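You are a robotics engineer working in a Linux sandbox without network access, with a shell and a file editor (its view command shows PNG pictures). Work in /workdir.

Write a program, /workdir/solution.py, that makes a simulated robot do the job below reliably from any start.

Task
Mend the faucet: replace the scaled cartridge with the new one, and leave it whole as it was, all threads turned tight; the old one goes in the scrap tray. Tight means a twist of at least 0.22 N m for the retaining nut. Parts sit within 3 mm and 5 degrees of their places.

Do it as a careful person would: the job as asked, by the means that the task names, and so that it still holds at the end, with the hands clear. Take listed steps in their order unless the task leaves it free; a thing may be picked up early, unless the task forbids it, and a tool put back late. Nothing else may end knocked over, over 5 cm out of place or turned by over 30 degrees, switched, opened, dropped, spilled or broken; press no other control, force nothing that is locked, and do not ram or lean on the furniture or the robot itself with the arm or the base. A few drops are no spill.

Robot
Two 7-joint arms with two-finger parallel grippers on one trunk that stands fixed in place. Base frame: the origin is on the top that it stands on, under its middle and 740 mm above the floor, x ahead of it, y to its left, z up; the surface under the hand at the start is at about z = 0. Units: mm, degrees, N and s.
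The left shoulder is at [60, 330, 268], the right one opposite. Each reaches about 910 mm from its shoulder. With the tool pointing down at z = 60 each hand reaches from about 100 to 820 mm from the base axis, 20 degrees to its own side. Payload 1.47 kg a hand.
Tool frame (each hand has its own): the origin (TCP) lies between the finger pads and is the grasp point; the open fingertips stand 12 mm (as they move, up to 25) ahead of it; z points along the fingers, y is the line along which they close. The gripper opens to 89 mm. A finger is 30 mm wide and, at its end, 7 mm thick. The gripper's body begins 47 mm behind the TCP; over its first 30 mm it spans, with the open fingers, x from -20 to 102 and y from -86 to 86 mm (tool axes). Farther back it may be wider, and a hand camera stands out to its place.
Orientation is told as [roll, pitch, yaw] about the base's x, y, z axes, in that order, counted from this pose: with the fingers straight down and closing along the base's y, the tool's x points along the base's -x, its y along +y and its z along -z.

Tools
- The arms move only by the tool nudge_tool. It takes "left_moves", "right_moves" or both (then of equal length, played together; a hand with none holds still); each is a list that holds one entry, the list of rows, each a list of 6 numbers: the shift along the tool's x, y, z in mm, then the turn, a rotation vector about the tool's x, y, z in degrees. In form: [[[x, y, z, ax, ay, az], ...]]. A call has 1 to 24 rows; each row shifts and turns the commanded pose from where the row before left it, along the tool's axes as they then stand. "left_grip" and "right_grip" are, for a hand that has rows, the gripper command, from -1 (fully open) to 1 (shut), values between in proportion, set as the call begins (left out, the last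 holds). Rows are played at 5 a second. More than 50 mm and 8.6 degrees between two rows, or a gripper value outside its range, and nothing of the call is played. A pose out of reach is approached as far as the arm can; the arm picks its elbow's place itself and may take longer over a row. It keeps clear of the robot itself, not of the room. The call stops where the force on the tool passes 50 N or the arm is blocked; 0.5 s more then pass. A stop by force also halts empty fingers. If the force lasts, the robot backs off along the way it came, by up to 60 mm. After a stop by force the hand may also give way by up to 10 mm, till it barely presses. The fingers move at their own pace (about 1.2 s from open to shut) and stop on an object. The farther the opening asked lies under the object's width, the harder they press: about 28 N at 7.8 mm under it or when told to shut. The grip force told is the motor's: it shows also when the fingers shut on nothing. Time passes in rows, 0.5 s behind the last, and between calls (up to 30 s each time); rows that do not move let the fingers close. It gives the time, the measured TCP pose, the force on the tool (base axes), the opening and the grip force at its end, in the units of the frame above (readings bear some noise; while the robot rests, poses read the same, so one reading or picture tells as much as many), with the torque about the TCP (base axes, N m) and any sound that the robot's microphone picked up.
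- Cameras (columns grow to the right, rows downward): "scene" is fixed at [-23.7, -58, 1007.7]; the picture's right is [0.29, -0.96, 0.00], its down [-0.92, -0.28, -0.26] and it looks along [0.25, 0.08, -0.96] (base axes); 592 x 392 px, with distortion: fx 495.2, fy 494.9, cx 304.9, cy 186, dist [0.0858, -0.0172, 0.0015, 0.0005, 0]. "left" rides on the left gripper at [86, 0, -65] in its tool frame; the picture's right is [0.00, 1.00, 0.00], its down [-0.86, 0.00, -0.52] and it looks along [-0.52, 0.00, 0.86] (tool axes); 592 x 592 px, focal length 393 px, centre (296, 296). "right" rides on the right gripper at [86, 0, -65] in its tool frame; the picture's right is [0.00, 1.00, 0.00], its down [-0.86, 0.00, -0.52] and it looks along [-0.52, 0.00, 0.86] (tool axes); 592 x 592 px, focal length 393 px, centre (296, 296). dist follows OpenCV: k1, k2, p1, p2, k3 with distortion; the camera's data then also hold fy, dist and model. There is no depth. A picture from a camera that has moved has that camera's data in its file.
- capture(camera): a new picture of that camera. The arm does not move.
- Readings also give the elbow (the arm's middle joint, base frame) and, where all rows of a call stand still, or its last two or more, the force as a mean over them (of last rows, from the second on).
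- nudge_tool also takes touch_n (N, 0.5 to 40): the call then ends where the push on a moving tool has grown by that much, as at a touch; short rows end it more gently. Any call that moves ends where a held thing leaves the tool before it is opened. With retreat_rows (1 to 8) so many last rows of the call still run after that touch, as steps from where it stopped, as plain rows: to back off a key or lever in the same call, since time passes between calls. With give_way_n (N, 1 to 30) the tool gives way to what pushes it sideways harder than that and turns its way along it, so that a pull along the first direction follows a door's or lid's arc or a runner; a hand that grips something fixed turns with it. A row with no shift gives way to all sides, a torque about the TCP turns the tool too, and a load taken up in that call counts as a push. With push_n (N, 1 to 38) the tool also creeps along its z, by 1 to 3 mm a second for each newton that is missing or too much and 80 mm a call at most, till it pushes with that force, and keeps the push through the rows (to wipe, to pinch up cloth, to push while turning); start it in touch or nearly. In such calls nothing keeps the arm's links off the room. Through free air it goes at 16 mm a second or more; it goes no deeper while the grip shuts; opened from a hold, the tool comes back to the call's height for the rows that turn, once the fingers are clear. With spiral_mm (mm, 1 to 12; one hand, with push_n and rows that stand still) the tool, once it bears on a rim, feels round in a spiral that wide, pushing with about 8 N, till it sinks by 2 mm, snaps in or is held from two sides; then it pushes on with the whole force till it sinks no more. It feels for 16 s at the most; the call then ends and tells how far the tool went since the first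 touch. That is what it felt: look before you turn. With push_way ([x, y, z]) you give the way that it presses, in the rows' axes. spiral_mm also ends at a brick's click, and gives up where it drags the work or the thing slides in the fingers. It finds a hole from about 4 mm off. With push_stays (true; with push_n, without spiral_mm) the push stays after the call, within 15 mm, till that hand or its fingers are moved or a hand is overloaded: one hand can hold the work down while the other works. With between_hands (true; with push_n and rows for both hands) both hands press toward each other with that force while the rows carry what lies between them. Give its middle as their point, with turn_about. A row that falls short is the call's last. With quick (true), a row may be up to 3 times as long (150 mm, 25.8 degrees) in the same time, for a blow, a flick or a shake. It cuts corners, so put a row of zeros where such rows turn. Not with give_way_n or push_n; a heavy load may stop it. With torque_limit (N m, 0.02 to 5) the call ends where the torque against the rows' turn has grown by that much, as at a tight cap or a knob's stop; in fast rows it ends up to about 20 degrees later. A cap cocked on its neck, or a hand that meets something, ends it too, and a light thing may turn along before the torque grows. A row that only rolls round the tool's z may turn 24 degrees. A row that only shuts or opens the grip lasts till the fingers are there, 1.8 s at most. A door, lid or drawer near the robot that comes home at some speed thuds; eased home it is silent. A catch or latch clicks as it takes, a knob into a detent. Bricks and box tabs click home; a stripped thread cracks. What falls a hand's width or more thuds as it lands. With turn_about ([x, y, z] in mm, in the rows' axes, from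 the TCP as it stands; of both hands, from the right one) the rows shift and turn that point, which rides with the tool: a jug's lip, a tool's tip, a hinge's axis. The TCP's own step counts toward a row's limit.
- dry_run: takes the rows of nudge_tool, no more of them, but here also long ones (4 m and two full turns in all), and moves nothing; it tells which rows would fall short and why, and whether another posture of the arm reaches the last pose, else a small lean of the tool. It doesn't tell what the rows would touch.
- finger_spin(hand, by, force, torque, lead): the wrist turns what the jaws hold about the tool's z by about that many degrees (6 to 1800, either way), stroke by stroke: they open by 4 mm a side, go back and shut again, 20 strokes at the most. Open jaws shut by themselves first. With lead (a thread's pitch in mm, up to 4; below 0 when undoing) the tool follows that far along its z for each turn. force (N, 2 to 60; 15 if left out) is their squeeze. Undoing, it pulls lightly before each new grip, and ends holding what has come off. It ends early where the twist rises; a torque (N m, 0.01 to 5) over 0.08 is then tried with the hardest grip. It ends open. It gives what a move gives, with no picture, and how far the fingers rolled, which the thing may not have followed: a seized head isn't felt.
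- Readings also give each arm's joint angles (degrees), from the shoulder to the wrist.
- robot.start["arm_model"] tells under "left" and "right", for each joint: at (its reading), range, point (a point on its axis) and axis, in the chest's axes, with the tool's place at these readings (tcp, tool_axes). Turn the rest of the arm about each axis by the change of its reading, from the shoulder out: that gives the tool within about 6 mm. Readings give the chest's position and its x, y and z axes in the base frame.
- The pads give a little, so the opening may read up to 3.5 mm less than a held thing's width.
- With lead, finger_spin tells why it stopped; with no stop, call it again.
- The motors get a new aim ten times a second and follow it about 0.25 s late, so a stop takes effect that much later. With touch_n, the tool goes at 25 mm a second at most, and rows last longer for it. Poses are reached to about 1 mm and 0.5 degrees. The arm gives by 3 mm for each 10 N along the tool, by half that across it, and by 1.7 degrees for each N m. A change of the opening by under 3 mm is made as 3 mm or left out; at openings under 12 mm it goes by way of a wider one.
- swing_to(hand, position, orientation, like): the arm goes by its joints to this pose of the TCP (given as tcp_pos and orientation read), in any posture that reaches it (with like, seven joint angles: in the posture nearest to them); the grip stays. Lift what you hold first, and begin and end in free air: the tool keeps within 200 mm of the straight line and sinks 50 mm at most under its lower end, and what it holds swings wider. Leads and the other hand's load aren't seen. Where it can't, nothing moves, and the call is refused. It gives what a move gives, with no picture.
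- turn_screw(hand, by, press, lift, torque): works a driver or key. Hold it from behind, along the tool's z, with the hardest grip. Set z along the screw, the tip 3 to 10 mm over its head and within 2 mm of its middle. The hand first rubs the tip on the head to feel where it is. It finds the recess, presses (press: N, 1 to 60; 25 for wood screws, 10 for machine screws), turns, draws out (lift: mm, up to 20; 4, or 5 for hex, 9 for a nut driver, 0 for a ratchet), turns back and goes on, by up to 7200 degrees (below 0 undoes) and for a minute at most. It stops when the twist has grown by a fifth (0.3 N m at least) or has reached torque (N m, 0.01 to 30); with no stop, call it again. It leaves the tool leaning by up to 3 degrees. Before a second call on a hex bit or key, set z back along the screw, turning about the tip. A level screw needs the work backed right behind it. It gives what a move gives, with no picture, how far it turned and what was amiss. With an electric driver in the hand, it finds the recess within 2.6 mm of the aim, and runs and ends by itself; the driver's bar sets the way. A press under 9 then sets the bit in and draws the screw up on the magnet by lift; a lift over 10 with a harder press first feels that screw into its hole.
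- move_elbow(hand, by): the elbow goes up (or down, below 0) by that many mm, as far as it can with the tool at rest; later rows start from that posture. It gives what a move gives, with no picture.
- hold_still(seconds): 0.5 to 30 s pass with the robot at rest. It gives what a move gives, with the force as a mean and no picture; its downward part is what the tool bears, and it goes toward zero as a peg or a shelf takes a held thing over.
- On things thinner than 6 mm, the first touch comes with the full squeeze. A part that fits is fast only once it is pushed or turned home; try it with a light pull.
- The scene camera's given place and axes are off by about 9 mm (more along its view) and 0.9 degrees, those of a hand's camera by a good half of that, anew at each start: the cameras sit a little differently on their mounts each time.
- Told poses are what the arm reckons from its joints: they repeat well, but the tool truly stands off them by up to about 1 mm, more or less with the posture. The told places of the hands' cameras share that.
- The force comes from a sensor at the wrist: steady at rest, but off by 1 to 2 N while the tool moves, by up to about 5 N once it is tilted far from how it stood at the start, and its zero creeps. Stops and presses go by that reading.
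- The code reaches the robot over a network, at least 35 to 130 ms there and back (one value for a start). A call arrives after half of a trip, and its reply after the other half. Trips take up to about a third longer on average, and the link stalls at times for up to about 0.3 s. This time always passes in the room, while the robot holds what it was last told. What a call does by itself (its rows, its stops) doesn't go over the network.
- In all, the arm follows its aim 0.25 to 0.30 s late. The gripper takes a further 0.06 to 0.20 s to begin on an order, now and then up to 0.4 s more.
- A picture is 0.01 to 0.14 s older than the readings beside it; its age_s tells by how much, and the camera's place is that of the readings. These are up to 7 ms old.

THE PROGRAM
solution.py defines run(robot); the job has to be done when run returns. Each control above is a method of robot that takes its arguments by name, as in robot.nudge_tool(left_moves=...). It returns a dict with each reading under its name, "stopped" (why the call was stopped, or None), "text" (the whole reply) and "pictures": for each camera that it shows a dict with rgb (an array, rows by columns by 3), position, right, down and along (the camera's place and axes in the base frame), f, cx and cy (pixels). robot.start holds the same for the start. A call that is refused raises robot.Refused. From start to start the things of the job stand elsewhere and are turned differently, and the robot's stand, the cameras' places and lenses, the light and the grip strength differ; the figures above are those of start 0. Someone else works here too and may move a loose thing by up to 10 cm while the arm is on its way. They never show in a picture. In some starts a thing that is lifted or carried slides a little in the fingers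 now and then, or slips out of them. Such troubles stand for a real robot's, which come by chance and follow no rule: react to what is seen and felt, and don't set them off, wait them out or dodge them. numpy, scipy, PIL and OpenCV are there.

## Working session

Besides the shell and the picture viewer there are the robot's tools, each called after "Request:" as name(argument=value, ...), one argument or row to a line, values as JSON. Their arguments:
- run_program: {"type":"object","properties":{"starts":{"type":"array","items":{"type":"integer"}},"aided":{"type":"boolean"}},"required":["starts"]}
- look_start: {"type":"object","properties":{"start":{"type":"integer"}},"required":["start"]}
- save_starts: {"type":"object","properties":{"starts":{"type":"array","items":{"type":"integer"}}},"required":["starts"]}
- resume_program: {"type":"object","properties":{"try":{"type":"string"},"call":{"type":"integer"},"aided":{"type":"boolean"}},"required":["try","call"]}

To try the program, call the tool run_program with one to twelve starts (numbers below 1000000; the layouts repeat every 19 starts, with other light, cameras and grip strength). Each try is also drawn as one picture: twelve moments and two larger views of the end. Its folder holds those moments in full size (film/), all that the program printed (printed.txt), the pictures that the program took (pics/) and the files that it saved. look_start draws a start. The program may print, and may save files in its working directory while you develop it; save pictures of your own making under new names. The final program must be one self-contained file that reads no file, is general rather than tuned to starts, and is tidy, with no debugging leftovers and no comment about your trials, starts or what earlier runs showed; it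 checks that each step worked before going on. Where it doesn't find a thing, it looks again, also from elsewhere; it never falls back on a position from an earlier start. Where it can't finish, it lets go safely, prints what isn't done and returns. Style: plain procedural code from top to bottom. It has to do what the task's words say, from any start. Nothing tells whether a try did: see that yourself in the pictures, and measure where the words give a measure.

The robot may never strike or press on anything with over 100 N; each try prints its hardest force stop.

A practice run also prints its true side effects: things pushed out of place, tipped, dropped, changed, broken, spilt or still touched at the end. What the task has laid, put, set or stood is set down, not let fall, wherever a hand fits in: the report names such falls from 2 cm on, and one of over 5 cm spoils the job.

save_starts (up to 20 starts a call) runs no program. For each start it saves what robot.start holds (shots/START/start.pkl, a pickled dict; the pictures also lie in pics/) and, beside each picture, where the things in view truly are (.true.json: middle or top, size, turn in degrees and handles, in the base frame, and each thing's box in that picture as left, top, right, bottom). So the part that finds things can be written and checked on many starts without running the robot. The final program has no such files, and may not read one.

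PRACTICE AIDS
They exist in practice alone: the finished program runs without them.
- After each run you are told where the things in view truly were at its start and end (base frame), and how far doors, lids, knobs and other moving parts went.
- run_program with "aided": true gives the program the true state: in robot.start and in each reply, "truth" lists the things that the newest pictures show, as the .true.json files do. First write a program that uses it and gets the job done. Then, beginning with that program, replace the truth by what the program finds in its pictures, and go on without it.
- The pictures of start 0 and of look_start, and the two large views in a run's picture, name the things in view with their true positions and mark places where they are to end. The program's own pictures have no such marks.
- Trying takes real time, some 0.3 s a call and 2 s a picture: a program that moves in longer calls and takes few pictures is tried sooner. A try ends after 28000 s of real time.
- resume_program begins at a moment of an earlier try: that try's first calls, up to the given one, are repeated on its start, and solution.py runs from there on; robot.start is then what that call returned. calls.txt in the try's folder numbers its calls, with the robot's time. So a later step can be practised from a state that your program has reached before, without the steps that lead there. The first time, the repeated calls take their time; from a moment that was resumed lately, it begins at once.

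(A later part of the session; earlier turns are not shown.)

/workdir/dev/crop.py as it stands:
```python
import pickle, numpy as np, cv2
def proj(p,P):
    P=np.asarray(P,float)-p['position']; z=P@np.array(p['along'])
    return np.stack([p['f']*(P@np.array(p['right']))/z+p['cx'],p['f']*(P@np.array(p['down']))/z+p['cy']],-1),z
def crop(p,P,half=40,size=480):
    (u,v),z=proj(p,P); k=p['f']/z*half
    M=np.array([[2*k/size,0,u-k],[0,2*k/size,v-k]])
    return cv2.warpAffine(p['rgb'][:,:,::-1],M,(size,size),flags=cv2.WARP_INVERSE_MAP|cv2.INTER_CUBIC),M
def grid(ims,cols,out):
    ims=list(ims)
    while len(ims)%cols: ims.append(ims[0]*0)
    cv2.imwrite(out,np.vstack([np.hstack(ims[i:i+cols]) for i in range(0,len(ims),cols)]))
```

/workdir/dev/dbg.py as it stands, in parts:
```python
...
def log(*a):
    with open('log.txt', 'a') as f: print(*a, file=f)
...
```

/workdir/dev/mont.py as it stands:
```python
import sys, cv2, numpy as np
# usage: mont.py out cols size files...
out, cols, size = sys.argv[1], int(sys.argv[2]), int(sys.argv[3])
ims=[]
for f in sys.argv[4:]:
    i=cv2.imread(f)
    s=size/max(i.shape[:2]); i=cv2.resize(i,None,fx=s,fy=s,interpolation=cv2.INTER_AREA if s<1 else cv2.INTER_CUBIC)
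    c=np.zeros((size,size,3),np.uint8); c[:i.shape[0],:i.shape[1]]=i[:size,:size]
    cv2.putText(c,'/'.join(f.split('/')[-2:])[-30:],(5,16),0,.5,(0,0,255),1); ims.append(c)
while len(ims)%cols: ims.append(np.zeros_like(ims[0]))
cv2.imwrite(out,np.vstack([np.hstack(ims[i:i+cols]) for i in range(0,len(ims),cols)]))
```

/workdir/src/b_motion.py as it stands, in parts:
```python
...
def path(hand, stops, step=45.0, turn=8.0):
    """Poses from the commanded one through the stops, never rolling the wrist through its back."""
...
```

```bash
cd /workdir; for s in 115 118 121; do echo "== $s"; grep -v "snap" runs/024_start$s/log.txt | awk '/into_tray\/stand\/release/{f=1} f' | cut -c1-190 | awk '/dry/{n++; if(n>3) next} {print}' | head -14; done; echo == 122; grep -v "snap" runs/024_start122/log.txt | cut -c1-170 | tail -16 | head -11; grep -h -E "left the tool|thud" runs/024*/log.txt | cut -c1-60 | sort | uniq -c
```

```text
== 115
152 t268 into_tray/stand/release l [215.6, -139.0, 133.9] o [-0.1, 0.0, 100.0] F [0.2, 0.2, -0.3] Tz -0.01 w 30.0 q [42, 12, 30, 119, -8, 49, -2] 
154 t271 hover_over/travel l [73.1, 65.4, 137.4] o [0.1, -0.1, 45.3] F [0.2, 0.0, -0.1] Tz -0.02 w 30.0 q [61, -38, 26, 163, 20, 54, -63] {'grip': 0.32}
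   >> left hand out of reach, approached as far as the arm can: row 9 (row 9: the arm would meet the robot's body; short by 9.0 mm and 2.0 degrees)
155 t272 hover_over/travel l [73.1, 65.1, 137.4] o [0.0, -0.2, 45.3] F [-0.1, 0.1, -0.2] Tz -0.01 w 30.0 q [61, -38, 26, 163, 20, 54, -63] {'grip': 0.32}
   >> left hand out of reach, approached as far as the arm can: row 1 (row 1: the arm would meet the robot's body; short by 9.0 mm and 2.0 degrees)
156 t274 let_go_safely/retire/travel l [260.4, 111.0, 450.1] o [0.2, 0.2, 84.7] F [0.0, 0.1, 0.1] Tz -0.01 w 30.0 q [37, -29, 5, 107, 3, 102, -51] 
157 t276 let_go_safely/retire l [305.4, 246.1, 599.8] o [0.1, 0.1, 113.5] F [0.0, 0.3, -0.1] Tz 0.0 w 30.0 q [27, -15, -5, 64, -1, 130, -45] 
158 t277 let_go_safely/retire l [306.0, 244.8, 599.6] o [0.1, -0.1, 113.4] F [0.1, -0.1, 0.0] Tz 0.0 w 29.6 q [21, -14, -1, 64, 0, 130, -46] 
== 118
191 t276 into_tray/stand/release r [191.1, -439.3, 134.5] o [0.0, 0.0, 140.0] F [0.2, 0.2, -0.2] Tz -0.01 w 30.1 q [9, -91, -47, 173, -47, 95, 44] 
193 t277 hover_over/travel r [185.7, -366.4, 133.7] o [0.2, 0.3, 167.4] F [0.0, 0.1, -0.1] Tz 0.0 w 30.1 q [20, -101, -36, 180, -36, 101, 33] {'grip': 0.32}
   >> right hand out of reach, approached as far as the arm can: row 5 (row 5: the arm would meet the robot's body; short by 3.0 mm and 1.0 degrees)
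194 t278 hover_over/travel r [185.7, -366.6, 133.8] o [0.1, 0.2, 167.3] F [0.1, 0.2, -0.1] Tz 0.0 w 30.1 q [20, -101, -36, 179, -36, 101, 33] {'grip': 0.32}
   >> right hand out of reach, approached as far as the arm can: row 2 (row 2: the arm would meet the robot's body; short by 35.0 mm and 7.0 degrees)
195 t279 let_go_safely/retire/travel r [185.7, -366.6, 133.7] o [-0.4, -0.1, 167.3] F [0.0, 0.1, -0.1] Tz 0.0 w 30.1 q [20, -100, -37, 179, -36, 100, 32] 
   >> right hand out of reach, approached as far as the arm can: row 2 (row 2: the arm would meet the robot's body; short by 26.0 mm and 7.0 degrees)
196 t280 let_go_safely/retire/travel r [185.7, -366.6, 133.7] o [-0.4, -0.1, 167.3] F [0.0, 0.0, -0.2] Tz 0.0 w 30.1 q [20, -100, -37, 179, -36, 100, 32] 
   >> right hand out of reach, approached as far as the arm can: row 2 (row 2: the arm would meet the robot's body; short by 26.0 mm and 7.0 degrees)
== 121
127 t228 into_tray/stand/release r [376.0, -357.4, 134.3] o [0.1, 0.4, -180.0] F [-0.1, -0.1, 0.1] Tz -0.01 w 30.0 q [9, -23, -14, 155, -7, 46, 1] 
129 t232 hover_over/travel r [94.8, -73.8, 110.1] o [0.1, 20.1, -92.0] F [0.1, -0.3, 0.0] Tz 0.0 w 42.0 q [124, -86, -66, 178, -78, 71, 37] {'grip': 0.05}
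131 t235 hover_over/sight/travel r [213.9, -139.5, 330.5] o [0.0, 20.3, -123.0] F [0.1, -0.1, -0.2] Tz 0.01 w 42.0 q [119, -84, -25, 147, -42, 99, 43] 
133 t237 hover_over/sight/travel r [94.8, -73.7, 110.8] o [0.0, 20.1, -91.8] F [0.0, 0.0, 0.0] Tz 0.01 w 42.0 q [124, -87, -66, 178, -78, 71, 37] 
134 t238 grasp/settle r [96.4, -70.0, 100.5] o [0.0, 20.1, -92.0] F [0.2, -0.2, 0.3] Tz 0.02 w 42.0 q [125, -84, -69, 178, -82, 69, 38] 
135 t240 grasp/ease_to r [96.9, -57.0, 64.6] o [0.0, 20.1, -91.9] F [0.0, 0.0, 0.1] Tz 0.01 w 42.0 q [130, -78, -83, 176, -96, 63, 43] {'touch_n': 10}
136 t242 grasp/set_jaws r [96.6, -57.2, 64.4] o [0.0, 20.1, -91.9] F [0.1, -0.1, 0.4] Tz 0.02 w 22.7 q [130, -78, -83, 176, -96, 63, 43] {'grip': 1.0}
137 t243 lift r [96.7, -57.3, 68.8] o [0.0, 20.1, -91.9] F [0.2, 0.0, -0.5] Tz 0.0 w 22.7 q [130, -78, -81, 176, -94, 63, 43] 
138 t244 lift r [96.1, -76.9, 69.1] o [0.0, 20.1, -92.0] F [0.4, 0.2, -0.5] Tz 0.02 w 22.7 q [121, -80, -80, 180, -93, 64, 38] 
   >> right hand out of reach, approached as far as the arm can: row 3 (row 3: joint 4 at its end (1 is at the shoulder); short by 7.0 mm and 0.0 degrees)
139 t245 lift r [96.3, -76.8, 69.0] o [0.0, 20.1, -91.9] F [0.4, 0.3, -0.5] Tz 0.02 w 22.7 q [121, -80, -80, 180, -93, 64, 38] 
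   >> right hand out of reach, approached as far as the arm can: row 1 (row 1: joint 4 at its end (1 is at the shoulder); short by 9.0 mm and 0.0 degrees)
140 t247 let_go_safely/bear_down r [96.3, -77.2, 64.5] o [0.1, 20.2, -91.9] F [0.8, 0.1, 3.1] Tz -0.01 w 22.7 q [121, -79, -82, 180, -95, 63, 38] {'push_n': 5}
141 t250 let_go_safely/bear_down r [96.4, -77.1, 64.5] o [0.0, 20.2, -91.9] F [-0.1, -0.6, 3.8] Tz 0.0 w 22.7 q [121, -79, -82, 180, -95, 63, 38] {'push_n': 5}
== 122
141 t265 into_faucet/bear_down r [214.5, -138.9, 127.6] o [-0.1, 0.0, 154.8] F [-1.5, -0.5, 6.9] Tz -0.01 w 8.8 q [4, -56, 49, 165, 43, 66, 41] {'push_n': 6}
142 t267 into_faucet/release/set_jaws r [214.4, -139.1, 127.6] o [-0.1, 0.1, 154.7] F [-0.5, -0.1, 0.2] Tz -0.01 w 30.0 q [4, -56, 49, 165, 43, 66, 41] {'grip': 0.32}
143 t268 into_faucet/release r [213.6, -139.3, 174.9] o [-0.2, 0.1, 154.7] F [-0.1, 0.0, -0.1] Tz -0.02 w 30.0 q [4, -60, 42, 160, 36, 75, 42] 
145 t270 hover_over/travel r [138.6, -19.3, 85.5] o [0.3, 0.3, 179.9] F [0.0, -0.3, 0.1] Tz -0.01 w 50.0 q [5, -40, 73, 153, 51, 53, 38] {'grip': -0.13}
147 t271 grasp/settle r [139.3, -19.7, 73.3] o [0.3, 0.3, 179.9] F [-0.1, -0.1, -0.2] Tz -0.02 w 50.0 q [3, -39, 77, 154, 53, 50, 37] 
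148 t272 grasp/settle r [140.7, -18.9, 73.3] o [0.2, 0.3, 179.9] F [-0.1, 0.1, -0.2] Tz -0.01 w 50.0 q [3, -39, 77, 154, 53, 50, 37] 
149 t274 grasp/ease_to r [140.2, -19.2, 35.5] o [0.2, 0.3, 179.9] F [-0.4, -0.1, 0.1] Tz -0.01 w 50.0 q [-5, -34, 89, 154, 57, 41, 34] {'touch_n': 10}
150 t276 grasp/set_jaws r [140.3, -19.3, 35.5] o [0.2, 0.3, 179.9] F [-0.2, -0.1, 0.2] Tz -0.01 w 31.9 q [-5, -34, 89, 154, 57, 41, 34] {'grip': 1.0}
151 t277 lift r [140.7, -19.4, 55.2] o [0.2, 0.4, 179.9] F [-0.2, -0.1, -0.9] Tz -0.02 w 31.9 q [0, -36, 82, 154, 54, 46, 36] 
152 t280 into_faucet/travel r [168.0, -63.3, 98.5] o [0.1, -0.2, -126.3] F [-0.1, 0.0, -0.1] Tz -0.02 w 0.0 q [16, -37, 55, 160, 40, 50, -16] 
   >> stopped in row 9 (right hand): the held thing left the tool; the commanded pose is now the measured one
      1    >> stopped in row 2 (left hand): the held thing left the 
      1    >> stopped in row 2 (right hand): the held thing left the
      1    >> stopped in row 9 (right hand): the held thing left the
```

```bash
cd /workdir; cat > dev/summ.py <<'E'
import sys,glob,re,os
for d in sorted(glob.glob(f'runs/{sys.argv[1]}_start*')):
    L=open(d+'/log.txt').read().split('\n')
    out=[];last=None
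    for l in L:
        m=re.match(r'\d+ t\d+ (\S+) [lr] \[(\S+), (\S+), (\S+)\]',l)
        if m:
            if last and 'bear_down' in last[0] and 'bear_down' not in m[1]: out.append(last[0].split('/')[-2][:2]+'%.1f'%last[1])
            last=(m[1],float(m[4]))
        elif 'snap ' in l and 'survey' not in l and 'hub' not in l and 'heard' not in l: out.append(l.split()[2].replace('cartridge','C'))
        elif 'heard' in l: out.append('*'+l.split()[-1])
        elif 'spiral' in l: out.append('SPIRAL')
        elif 'left the tool' in l: out.append('DROP')
        elif 'out of reach' in l: out.append('OOR')
    print(d[-6:],' '.join(out))
E
python3 dev/summ.py 024
```

```text
art115 leverF *pop st26.8 domeF *pop st25.4 nutF st36.9 oldCF tray st86.3 OOR OOR
art116 leverF *pop st27.3 domeF *pop st25.5 nutF st36.4 oldCF tray st86.5 newCT wide st63.4 newCT in128.3 nutT in119.4 pr127.1 domeT in115.2 *snap pr131.5 leverT in135.0 *snap pr156.4
art117 leverF *pop st26.6 domeF *pop st25.3 nutF st36.7 oldCF tray st86.4 newCT wide in126.9 nutT in120.6 pr127.1 domeT in114.6 *snap pr130.9 leverT in134.9 *snap pr155.9
art118 leverF *pop st27.0 domeF *pop st25.9 nutF st35.9 oldCF tray OOR OOR OOR OOR OOR OOR OOR OOR OOR OOR OOR OOR OOR OOR OOR OOR OOR OOR OOR OOR OOR OOR OOR OOR OOR st107.9 tray OOR OOR OOR OOR OOR OOR OOR OOR OOR OOR OOR OOR OOR OOR OOR OOR OOR OOR OOR OOR OOR OOR OOR OOR OOR st106.8 tray st85.4 OOR OOR OOR OOR
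art121 leverF *pop st26.6 domeF *pop st25.4 nutF st36.9 oldCF tray st85.9 newCT wide OOR OOR le64.5 OOR OOR
art122 leverF *pop st26.9 domeF *pop st25.6 nutF st37.1 oldCF tray st86.5 newCT wide in127.6 nutT DROP nutT
art124 leverF *pop st26.8 domeF *pop st25.4 nutF st36.0 oldCF tray st86.5 newCT wide in127.5 nutT in120.5 pr127.2 domeT in115.0 *snap pr131.0 leverT in134.1 *snap pr156.0
art125 leverF *pop st26.7 domeF *pop st25.5 nutF st36.8 oldCF tray st86.0 newCT wide in128.2 nutT in121.7 pr126.6 domeT in115.1 *snap pr131.2 leverT in134.7 *snap pr156.0 DROP
art127 leverF *pop st27.5 domeF *pop st24.2 nutF st36.9 oldCF tray st86.0 newCT wide in128.6 nutT in120.2 pr127.1 domeT in114.2 *snap pr131.2 leverT in134.1 *snap pr155.7
art128 leverF *pop st26.6 domeF *pop st26.0 nutF st37.0 oldCF tray st85.3 newCT wide in127.5 nutT in119.8 pr127.4 domeT in115.1 *snap pr131.4 leverT in134.4 *snap pr156.5
art131 leverF *pop st26.8 domeF *pop st25.4 nutF st36.6 oldCF tray st85.5 newCT wide in128.2 nutT in119.8 pr127.0 domeT in115.2 *snap pr131.1 leverT in134.9 *snap pr155.9
art132 leverF *pop st26.9 domeF *pop st26.4 nutF st37.4 oldCF tray st85.9 newCT wide st63.3 newCT in127.9 nutT in120.2 pr127.4 domeT in114.5 *snap pr130.7 DROP leverT in134.3 *snap pr156.5
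```

```bash
cd /workdir; grep -v snap runs/024_start118/log.txt | awk '/into_tray\/travel/{f=1} f' | cut -c1-200 | sed -n '1,6p;54,57p;108,116p'; python3 dev/mont.py /tmp/m1.png 6 320 $(for s in 116 125 132; do ls runs/024_start$s/p*.pkl >/dev/null; done; python3 - <<'E'
import pickle,glob,cv2,sys
sys.path.insert(0,'dev')
for s in (116,125,132):
    for t in ('nutF','tray','newcartridgeT','nutT','domeT','leverT'):
        f=sorted(glob.glob(f'runs/024_start{s}/p*_{t}.pkl'))[0]
        o=f'/tmp/{s}_{t}.png'; cv2.imwrite(o,pickle.load(open(f,'rb'))['pic']['rgb'][:,:,::-1]); print(o)
E
)
```

```text
124 t214 into_tray/travel r [190.1, -439.5, 155.8] o [0.0, 0.2, 140.0] F [0.0, 0.6, -0.5] Tz 0.01 w 8.8 q [-45, -70, 6, 175, 5, 75, -5] 
126 t216 into_tray/stand/travel r [190.4, -440.4, 108.7] o [-0.1, 0.0, 140.0] F [-0.1, 0.2, -0.2] Tz 0.01 w 8.8 q [-56, -69, 23, 181, 23, 68, -17] 
127 t217 into_tray/stand/bear_down r [190.3, -440.3, 107.8] o [-0.1, -0.1, 140.0] F [0.0, 0.4, -0.4] Tz 0.01 w 8.8 q [-57, -69, 24, 181, 24, 68, -18] {'push_n': 4}
   >> right hand out of reach, approached as far as the arm can: row 1 (row 1: the arm would meet the robot's body; short by 0.0 mm and 0.0 degrees)
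128 t217 into_tray/stand/bear_down r [190.3, -440.3, 107.9] o [-0.1, -0.1, 140.0] F [-0.1, 0.3, -0.4] Tz 0.01 w 8.8 q [-57, -69, 24, 181, 24, 68, -18] {'push_n': 4}
   >> right hand out of reach, approached as far as the arm can: row 1 (row 1: the arm would meet the robot's body; short by 0.0 mm and 0.0 degrees)
154 t238 into_tray/travel r [189.8, -439.9, 156.4] o [-0.1, -0.1, 140.0] F [-0.1, 0.6, -0.7] Tz -0.01 w 8.8 q [-60, -72, 19, 174, 19, 78, -18] 
156 t240 into_tray/stand/travel r [191.5, -439.7, 108.2] o [0.0, 0.0, 140.0] F [-0.1, 0.5, -0.3] Tz 0.01 w 8.8 q [-57, -69, 24, 181, 24, 68, -17] 
157 t241 into_tray/stand/bear_down r [191.1, -439.6, 107.2] o [-0.1, -0.1, 140.0] F [-0.1, 0.2, -0.5] Tz 0.0 w 8.8 q [-57, -69, 24, 181, 24, 68, -17] {'push_n': 4}
   >> right hand out of reach, approached as far as the arm can: row 1 (row 1: the arm would meet the robot's body; short by 0.0 mm and 0.0 degrees)
186 t266 into_tray/stand/travel r [191.5, -439.8, 108.2] o [-0.1, -0.1, 140.0] F [0.0, 0.3, -0.4] Tz 0.01 w 8.8 q [6, -91, -54, 176, -54, 93, 43] 
187 t268 into_tray/stand/bear_down r [191.5, -439.5, 96.9] o [-0.1, -0.2, 140.0] F [-0.2, 0.2, -0.5] Tz 0.0 w 8.8 q [4, -90, -57, 178, -57, 91, 43] {'push_n': 4}
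188 t270 into_tray/stand/bear_down r [191.6, -439.6, 85.7] o [-0.1, -0.2, 140.0] F [-0.2, 0.2, -0.3] Tz 0.0 w 8.8 q [3, -89, -60, 179, -60, 89, 42] {'push_n': 4}
189 t272 into_tray/stand/bear_down r [191.6, -440.1, 85.4] o [-0.1, -0.1, 140.0] F [0.1, 0.6, 3.2] Tz 0.0 w 8.8 q [2, -89, -60, 179, -60, 89, 42] {'push_n': 4}
190 t274 stand/release/set_jaws r [191.6, -440.0, 85.4] o [-0.1, -0.1, 140.0] F [-0.1, 0.3, 0.2] Tz 0.0 w 30.1 q [2, -89, -60, 179, -60, 89, 42] {'grip': 0.32}
191 t276 into_tray/stand/release r [191.1, -439.3, 134.5] o [0.0, 0.0, 140.0] F [0.2, 0.2, -0.2] Tz -0.01 w 30.1 q [9, -91, -47, 173, -47, 95, 44] 
193 t277 hover_over/travel r [185.7, -366.4, 133.7] o [0.2, 0.3, 167.4] F [0.0, 0.1, -0.1] Tz 0.0 w 30.1 q [20, -101, -36, 180, -36, 101, 33] {'grip': 0.32}
   >> right hand out of reach, approached as far as the arm can: row 5 (row 5: the arm would meet the robot's body; short by 3.0 mm and 1.0 degrees)
194 t278 hover_over/travel r [185.7, -366.6, 133.8] o [0.1, 0.2, 167.3] F [0.1, 0.2, -0.1] Tz 0.0 w 30.1 q [20, -101, -36, 179, -36, 101, 33] {'grip': 0.32}
```

View /tmp/m1.png

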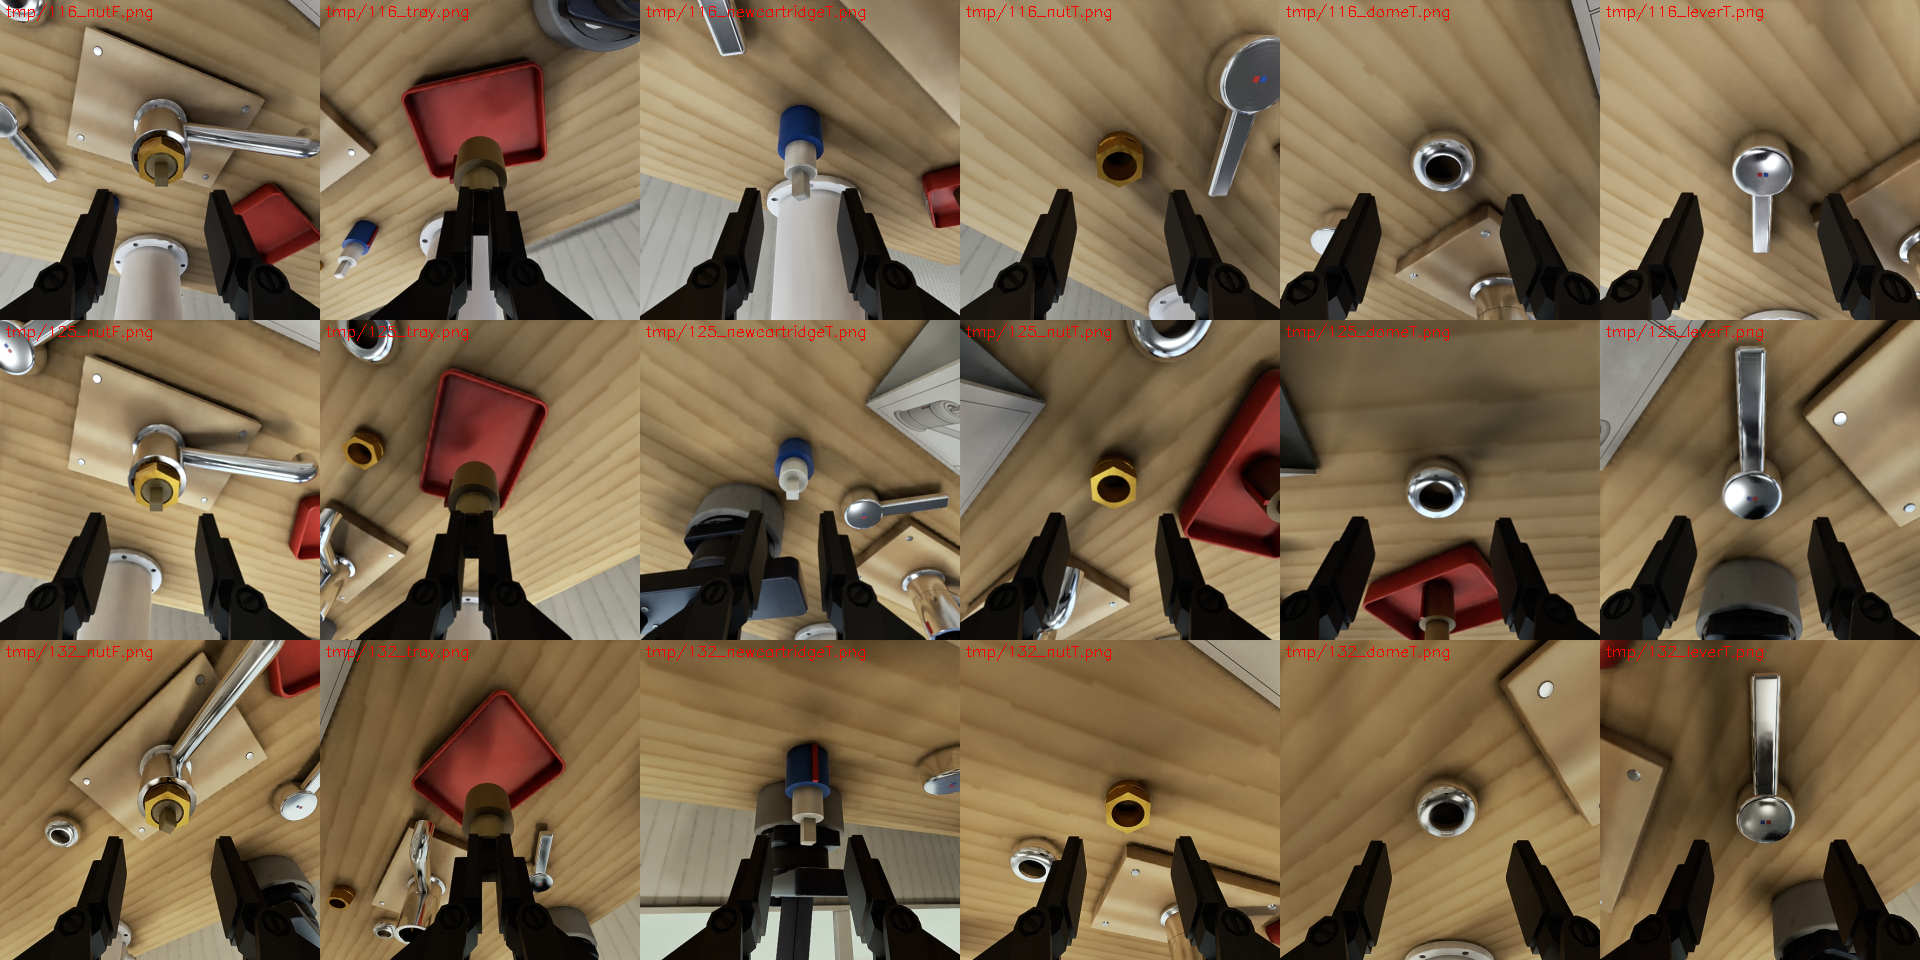

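```bash
cd /workdir; python3 - <<'E'
import pickle,glob,cv2,sys,numpy as np
sys.path.insert(0,'dev')
from crop import *
ims=[]
for s,t in [(116,'nutT'),(125,'nutT'),(122,'nutT'),(127,'nutF'),(124,'domeT'),(128,'domeT'),(117,'domeF'),(131,'oldcartridgeF'),(117,'newcartridgeT'),(124,'newcartridgeT'),(128,'newcartridgeT'),(132,'newcartridgeT'),(117,'leverT'),(127,'leverT'),(128,'leverF')]:
    d=pickle.load(open(sorted(glob.glob(f'runs/024_start{s}/p*_{t}.pkl'))[-1],'rb'))
    n={'nut':'retaining nut','dom':'dome cover','old':'scaled cartridge','new':'cartridge','lev':'faucet lever'}[t[:3]]
    o=[o for o in d['truth'] if o['name']==n][0]
    ims.append(crop(d['pic'],o['centre'],half={'lev':65,'new':42,'old':42}.get(t[:3],32),size=380)[0])
grid(ims,5,'/tmp/m1.png')
E
```

```text
(no output)
```

View /tmp/m1.png

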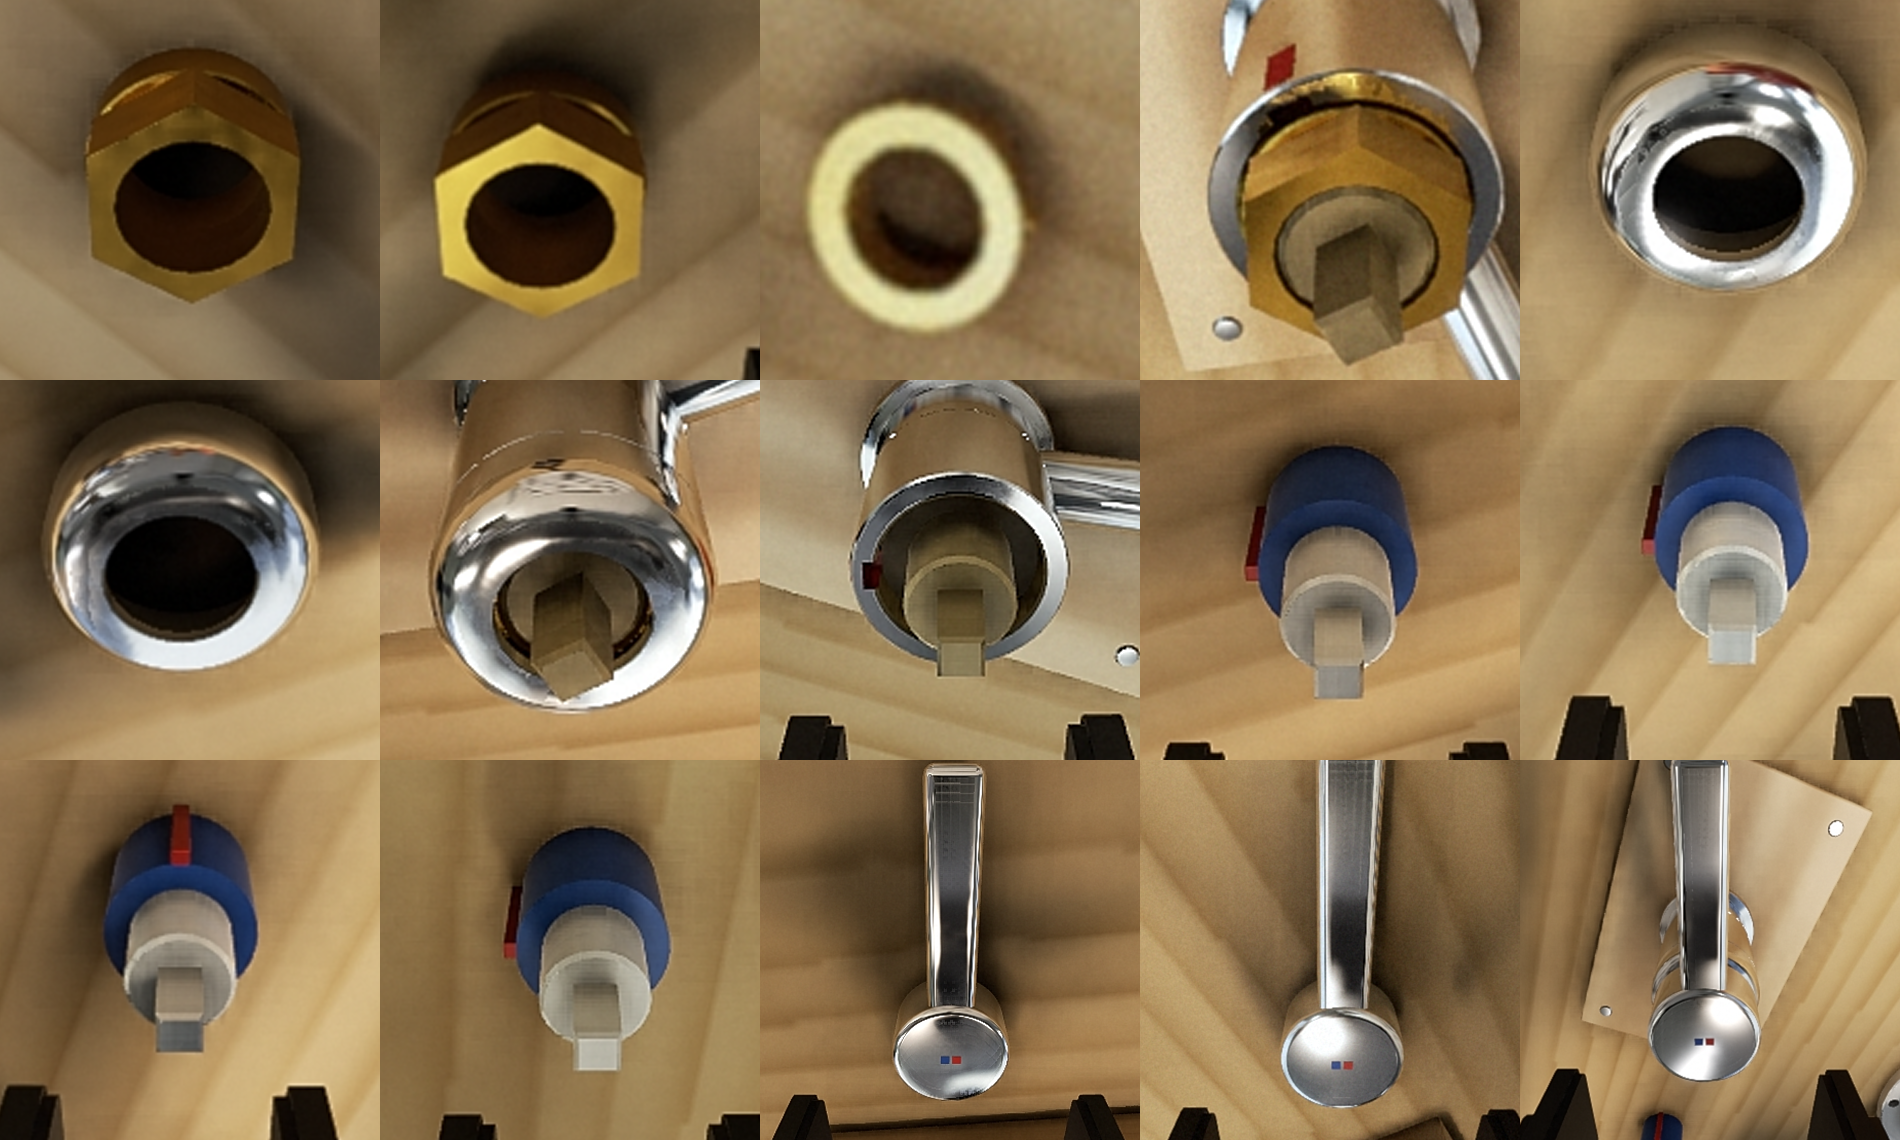

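```bash
cd /workdir; ls; cat build.sh; cat src/a_head.py; cat src/b_motion.py
```

```text
build.sh
dev
pics
runs
shots
solution.py
src
start0
#!/bin/bash
# build.sh truth|dev|final [extra]
cd /workdir
case $1 in
 truth) cat src/a_head.py src/b_motion.py dev/truthsee.py src/d_room.py src/e_job.py dev/dbg.py $2 > solution.py;;
 dev) cat src/a_head.py src/b_motion.py src/c_see.py src/d_room.py src/e_job.py dev/dbg.py dev/devlook.py $2 > solution.py;;
 final) cat src/a_head.py src/b_motion.py src/c_see.py src/d_room.py src/e_job.py > solution.py;;
esac
python3 -c "import ast;ast.parse(open('solution.py').read())" && wc -l solution.py
"""Replaces the cartridge of a single-lever faucet. Units: mm, degrees, N and N m, in the base frame."""
import cv2
import numpy as np
from scipy.spatial.transform import Rotation

HANDS = ('left', 'right')
SIDE = {'left': 1, 'right': -1}
FULLY_OPEN = 88.8
UP = np.array([0.0, 0.0, 1.0])
PLATE_TOP, BODY_TOP, TRAY_FLOOR, TRAY_RIM = 20.0, 88.0, 4.0, 25.0
THREAD_PITCH = 1.45
NUT_TWIST = 0.36

# seat: height of the part's foot in the whole faucet. hold: height of the TCP over that foot in the grip.
# turns: headings of the hand, from the part's own direction, at which the jaws meet it squarely.
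# shape: upright rounded bars (length along the part's direction, radius, bottom, top).
PARTS = {
    'lever': dict(seat=107, height=24, hold=27, width=41.6, opening=64, turns=range(0, 360, 180),
                  shape=[(0, 21, 0, 24), (80, 8, 8, 24)]),
    'dome': dict(seat=88, height=18, hold=26, width=45.2, opening=66, turns=range(0, 360, 20),
                 shape=[(0, 22.5, 0, 18)]),
    'nut': dict(seat=80, height=22, hold=36, width=32.0, opening=50, turns=range(30, 360, 60),
                shape=[(0, 18.5, 0, 22)]),
    'cartridge': dict(seat=46, height=74, hold=82.5, width=8.9, opening=30, turns=range(0, 360, 90),
                      shape=[(3, 17.5, 0, 34), (0, 11, 34, 56), (0, 6.4, 56, 74)]),
}

robot = None
reading = {}     # the newest readings
aim = {}         # hand: its commanded pose, as (place, axes)
shoulder = {}    # hand: x and y of its shoulder
rest_side = {}   # hand: the direction from its shoulder in which it waits
lens_shift = {}  # hand: where its camera truly sits, from its told place, in tool axes
held = {}        # hand: (part, grip) while it holds one
room = {}        # the faucet, the tray, the leaflet and the map of bare table
parts = {}       # name: kind, place, yaw, and the height of the foot


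class Trouble(Exception):
    """The job can't go on."""


class Dropped(Exception):
    """The part has left the fingers."""


def wrap(angle, period=360.0):
    return (angle + period / 2) % period - period / 2


def unit(angle):
    return np.stack([np.cos(np.radians(angle)), np.sin(np.radians(angle))], -1)


def bearing(vector):
    vector = np.asarray(vector)
    return np.degrees(np.arctan2(vector[..., 1], vector[..., 0]))


def distance(a, b):
    return np.linalg.norm(np.asarray(a)[..., :2] - np.asarray(b)[..., :2], axis=-1)


def turned(points, angle):
    cos, sin = unit(angle)
    return np.asarray(points, float) @ np.array([[cos, sin], [-sin, cos]])


# ---------------------------------------------------------------- moving a hand
# A stop is (place, heading, tilt): the heading is the side on which the hand's camera stands,
# and the tilt leans the fingers from straight down toward that side.

def tool_axes(heading, tilt):
    return Rotation.from_euler('ZXY', [heading, 180, tilt], degrees=True).as_matrix()


def stop_of(pose):
    place, axes = pose
    heading = bearing(axes[:, 1]) + 90
    return place, heading, np.degrees(np.arctan2(axes[:2, 2] @ unit(heading), -axes[2, 2]))


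def measured(hand):
    turn = Rotation.from_euler('xyz', reading[hand + '_orientation'], degrees=True).as_matrix()
    return np.array(reading[hand + '_tcp_pos'], float), turn @ np.diag([-1.0, 1.0, -1.0])


def outward(hand, place):
    return bearing(np.asarray(place)[..., :2] - shoulder[hand])


def wrist_roll(hand, place, heading):
    return wrap(heading - outward(hand, place))


def path(hand, stops, step=45.0, turn=8.0):
    """Poses from the commanded one through the stops, never rolling the wrist through its back."""
    poses = []
    shares = np.linspace(0, 1, 41)
    stops = [stop_of(aim[hand])] + list(stops)
    for (place0, heading0, tilt0), (place1, heading1, tilt1) in zip(stops, stops[1:]):
        places = np.linspace(place0, place1, len(shares))
        tilts = np.linspace(tilt0, tilt1, len(shares))
        headings = np.unwrap(outward(hand, places), period=360) + np.linspace(
            wrist_roll(hand, place0, heading0), wrist_roll(hand, place1, heading1), len(shares))
        rows = np.maximum(np.linalg.norm(np.diff(places, axis=0), axis=1) / step,
                          np.hypot(np.diff(headings), np.diff(tilts)) / turn)
        rows = np.r_[0, np.cumsum(rows + 1e-6)]
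        for share in np.interp(np.linspace(0, rows[-1], int(rows[-1]) + 2)[1:], rows, shares):
            poses.append((places[0] + share * (places[-1] - places[0]),
                          tool_axes(np.interp(share, shares, headings), np.interp(share, shares, tilts))))
    return poses


def moves(hand, poses):
    rows = []
    for (place0, axes0), (place1, axes1) in zip([aim[hand]] + poses, poses):
        turn = Rotation.from_matrix(axes0.T @ axes1).as_rotvec(degrees=True)
        rows.append(np.r_[axes0.T @ (place1 - place0), turn].round(4).tolist())
    return {hand + '_moves': [rows]}


def in_reach(hand, stops):
    poses = path(hand, stops, step=150, turn=30)
    return 'fall short' not in robot.dry_run(**moves(hand, poses[:24]))['text']


def holds(hand, grip):
    return -2.0 < reading[hand + '_grip_width'] - grip['width'] < 0.17 * grip['width'] + 2


def play(hand, poses, opening=None, **options):
    """Moves through the poses. False where the robot stopped early or fell short."""
    if opening is not None:
        options[hand + '_grip'] = float(1 - 2 * opening / FULLY_OPEN)
    for first in range(0, len(poses), 24):
        batch = poses[first:first + 24]
        reading.update(robot.nudge_tool(**moves(hand, batch), **options))
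        arrived = not reading['stopped'] and 'out of reach' not in reading['text']
        aim[hand] = batch[-1] if arrived else measured(hand)
        if hand in held and not holds(hand, held[hand][1]):
            raise Dropped
        if not arrived:
            return False
    return True


def go(hand, stops, step=45.0, **options):
    """Moves through the stops in free air, and notes any drift of the commanded pose."""
    for _ in range(2):
        if play(hand, path(hand, stops, step), **options):
            miss = measured(hand)[0] - aim[hand][0]
            if np.linalg.norm(miss) > 1.2 and np.linalg.norm(reading[hand + '_force']) < 2.5:
                aim[hand] = aim[hand][0] + miss * (1 - 0.5 / np.linalg.norm(miss)), aim[hand][1]
            return
        stops = stops[int(np.argmin([np.linalg.norm(stop[0] - aim[hand][0]) for stop in stops])):]
    raise Trouble(f'the {hand} arm is held up on its way')


def shifted(hand, shift):
    place, heading, tilt = stop_of(aim[hand])
    return place + shift, heading, tilt


def set_jaws(hand, opening):
    play(hand, [aim[hand]], opening)


def settle(hand, stop):
    go(hand, [stop])
    if np.linalg.norm(aim[hand][0] - stop[0]) > 0.1:
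        go(hand, [stop])


def upward_force(hand):
    play(hand, [aim[hand]] * 3)
    return reading[hand + '_mean force'][2]


def ease_to(hand, stop):
    """Goes slowly to the stop. False where something is in the way."""
    return any(play(hand, path(hand, [stop], step=5), touch_n=10) for _ in range(2))


def bear_down(hand, force, **options):
    """Sinks till the tool pushes with that force; gives the height of the TCP."""
    for _ in range(25):
        place, axes = aim[hand]
        play(hand, [aim[hand]] * 8, push_n=force, push_way=(axes.T @ -UP).round(4).tolist(), **options)
        here, push = measured(hand)[0], reading[hand + '_force'][2]
        aim[hand] = np.r_[(here if options else place)[:2], here[2] - 0.4 * max(push, 0)], axes
        if options or push > 0.75 * force:
            break
    return here[2]
```

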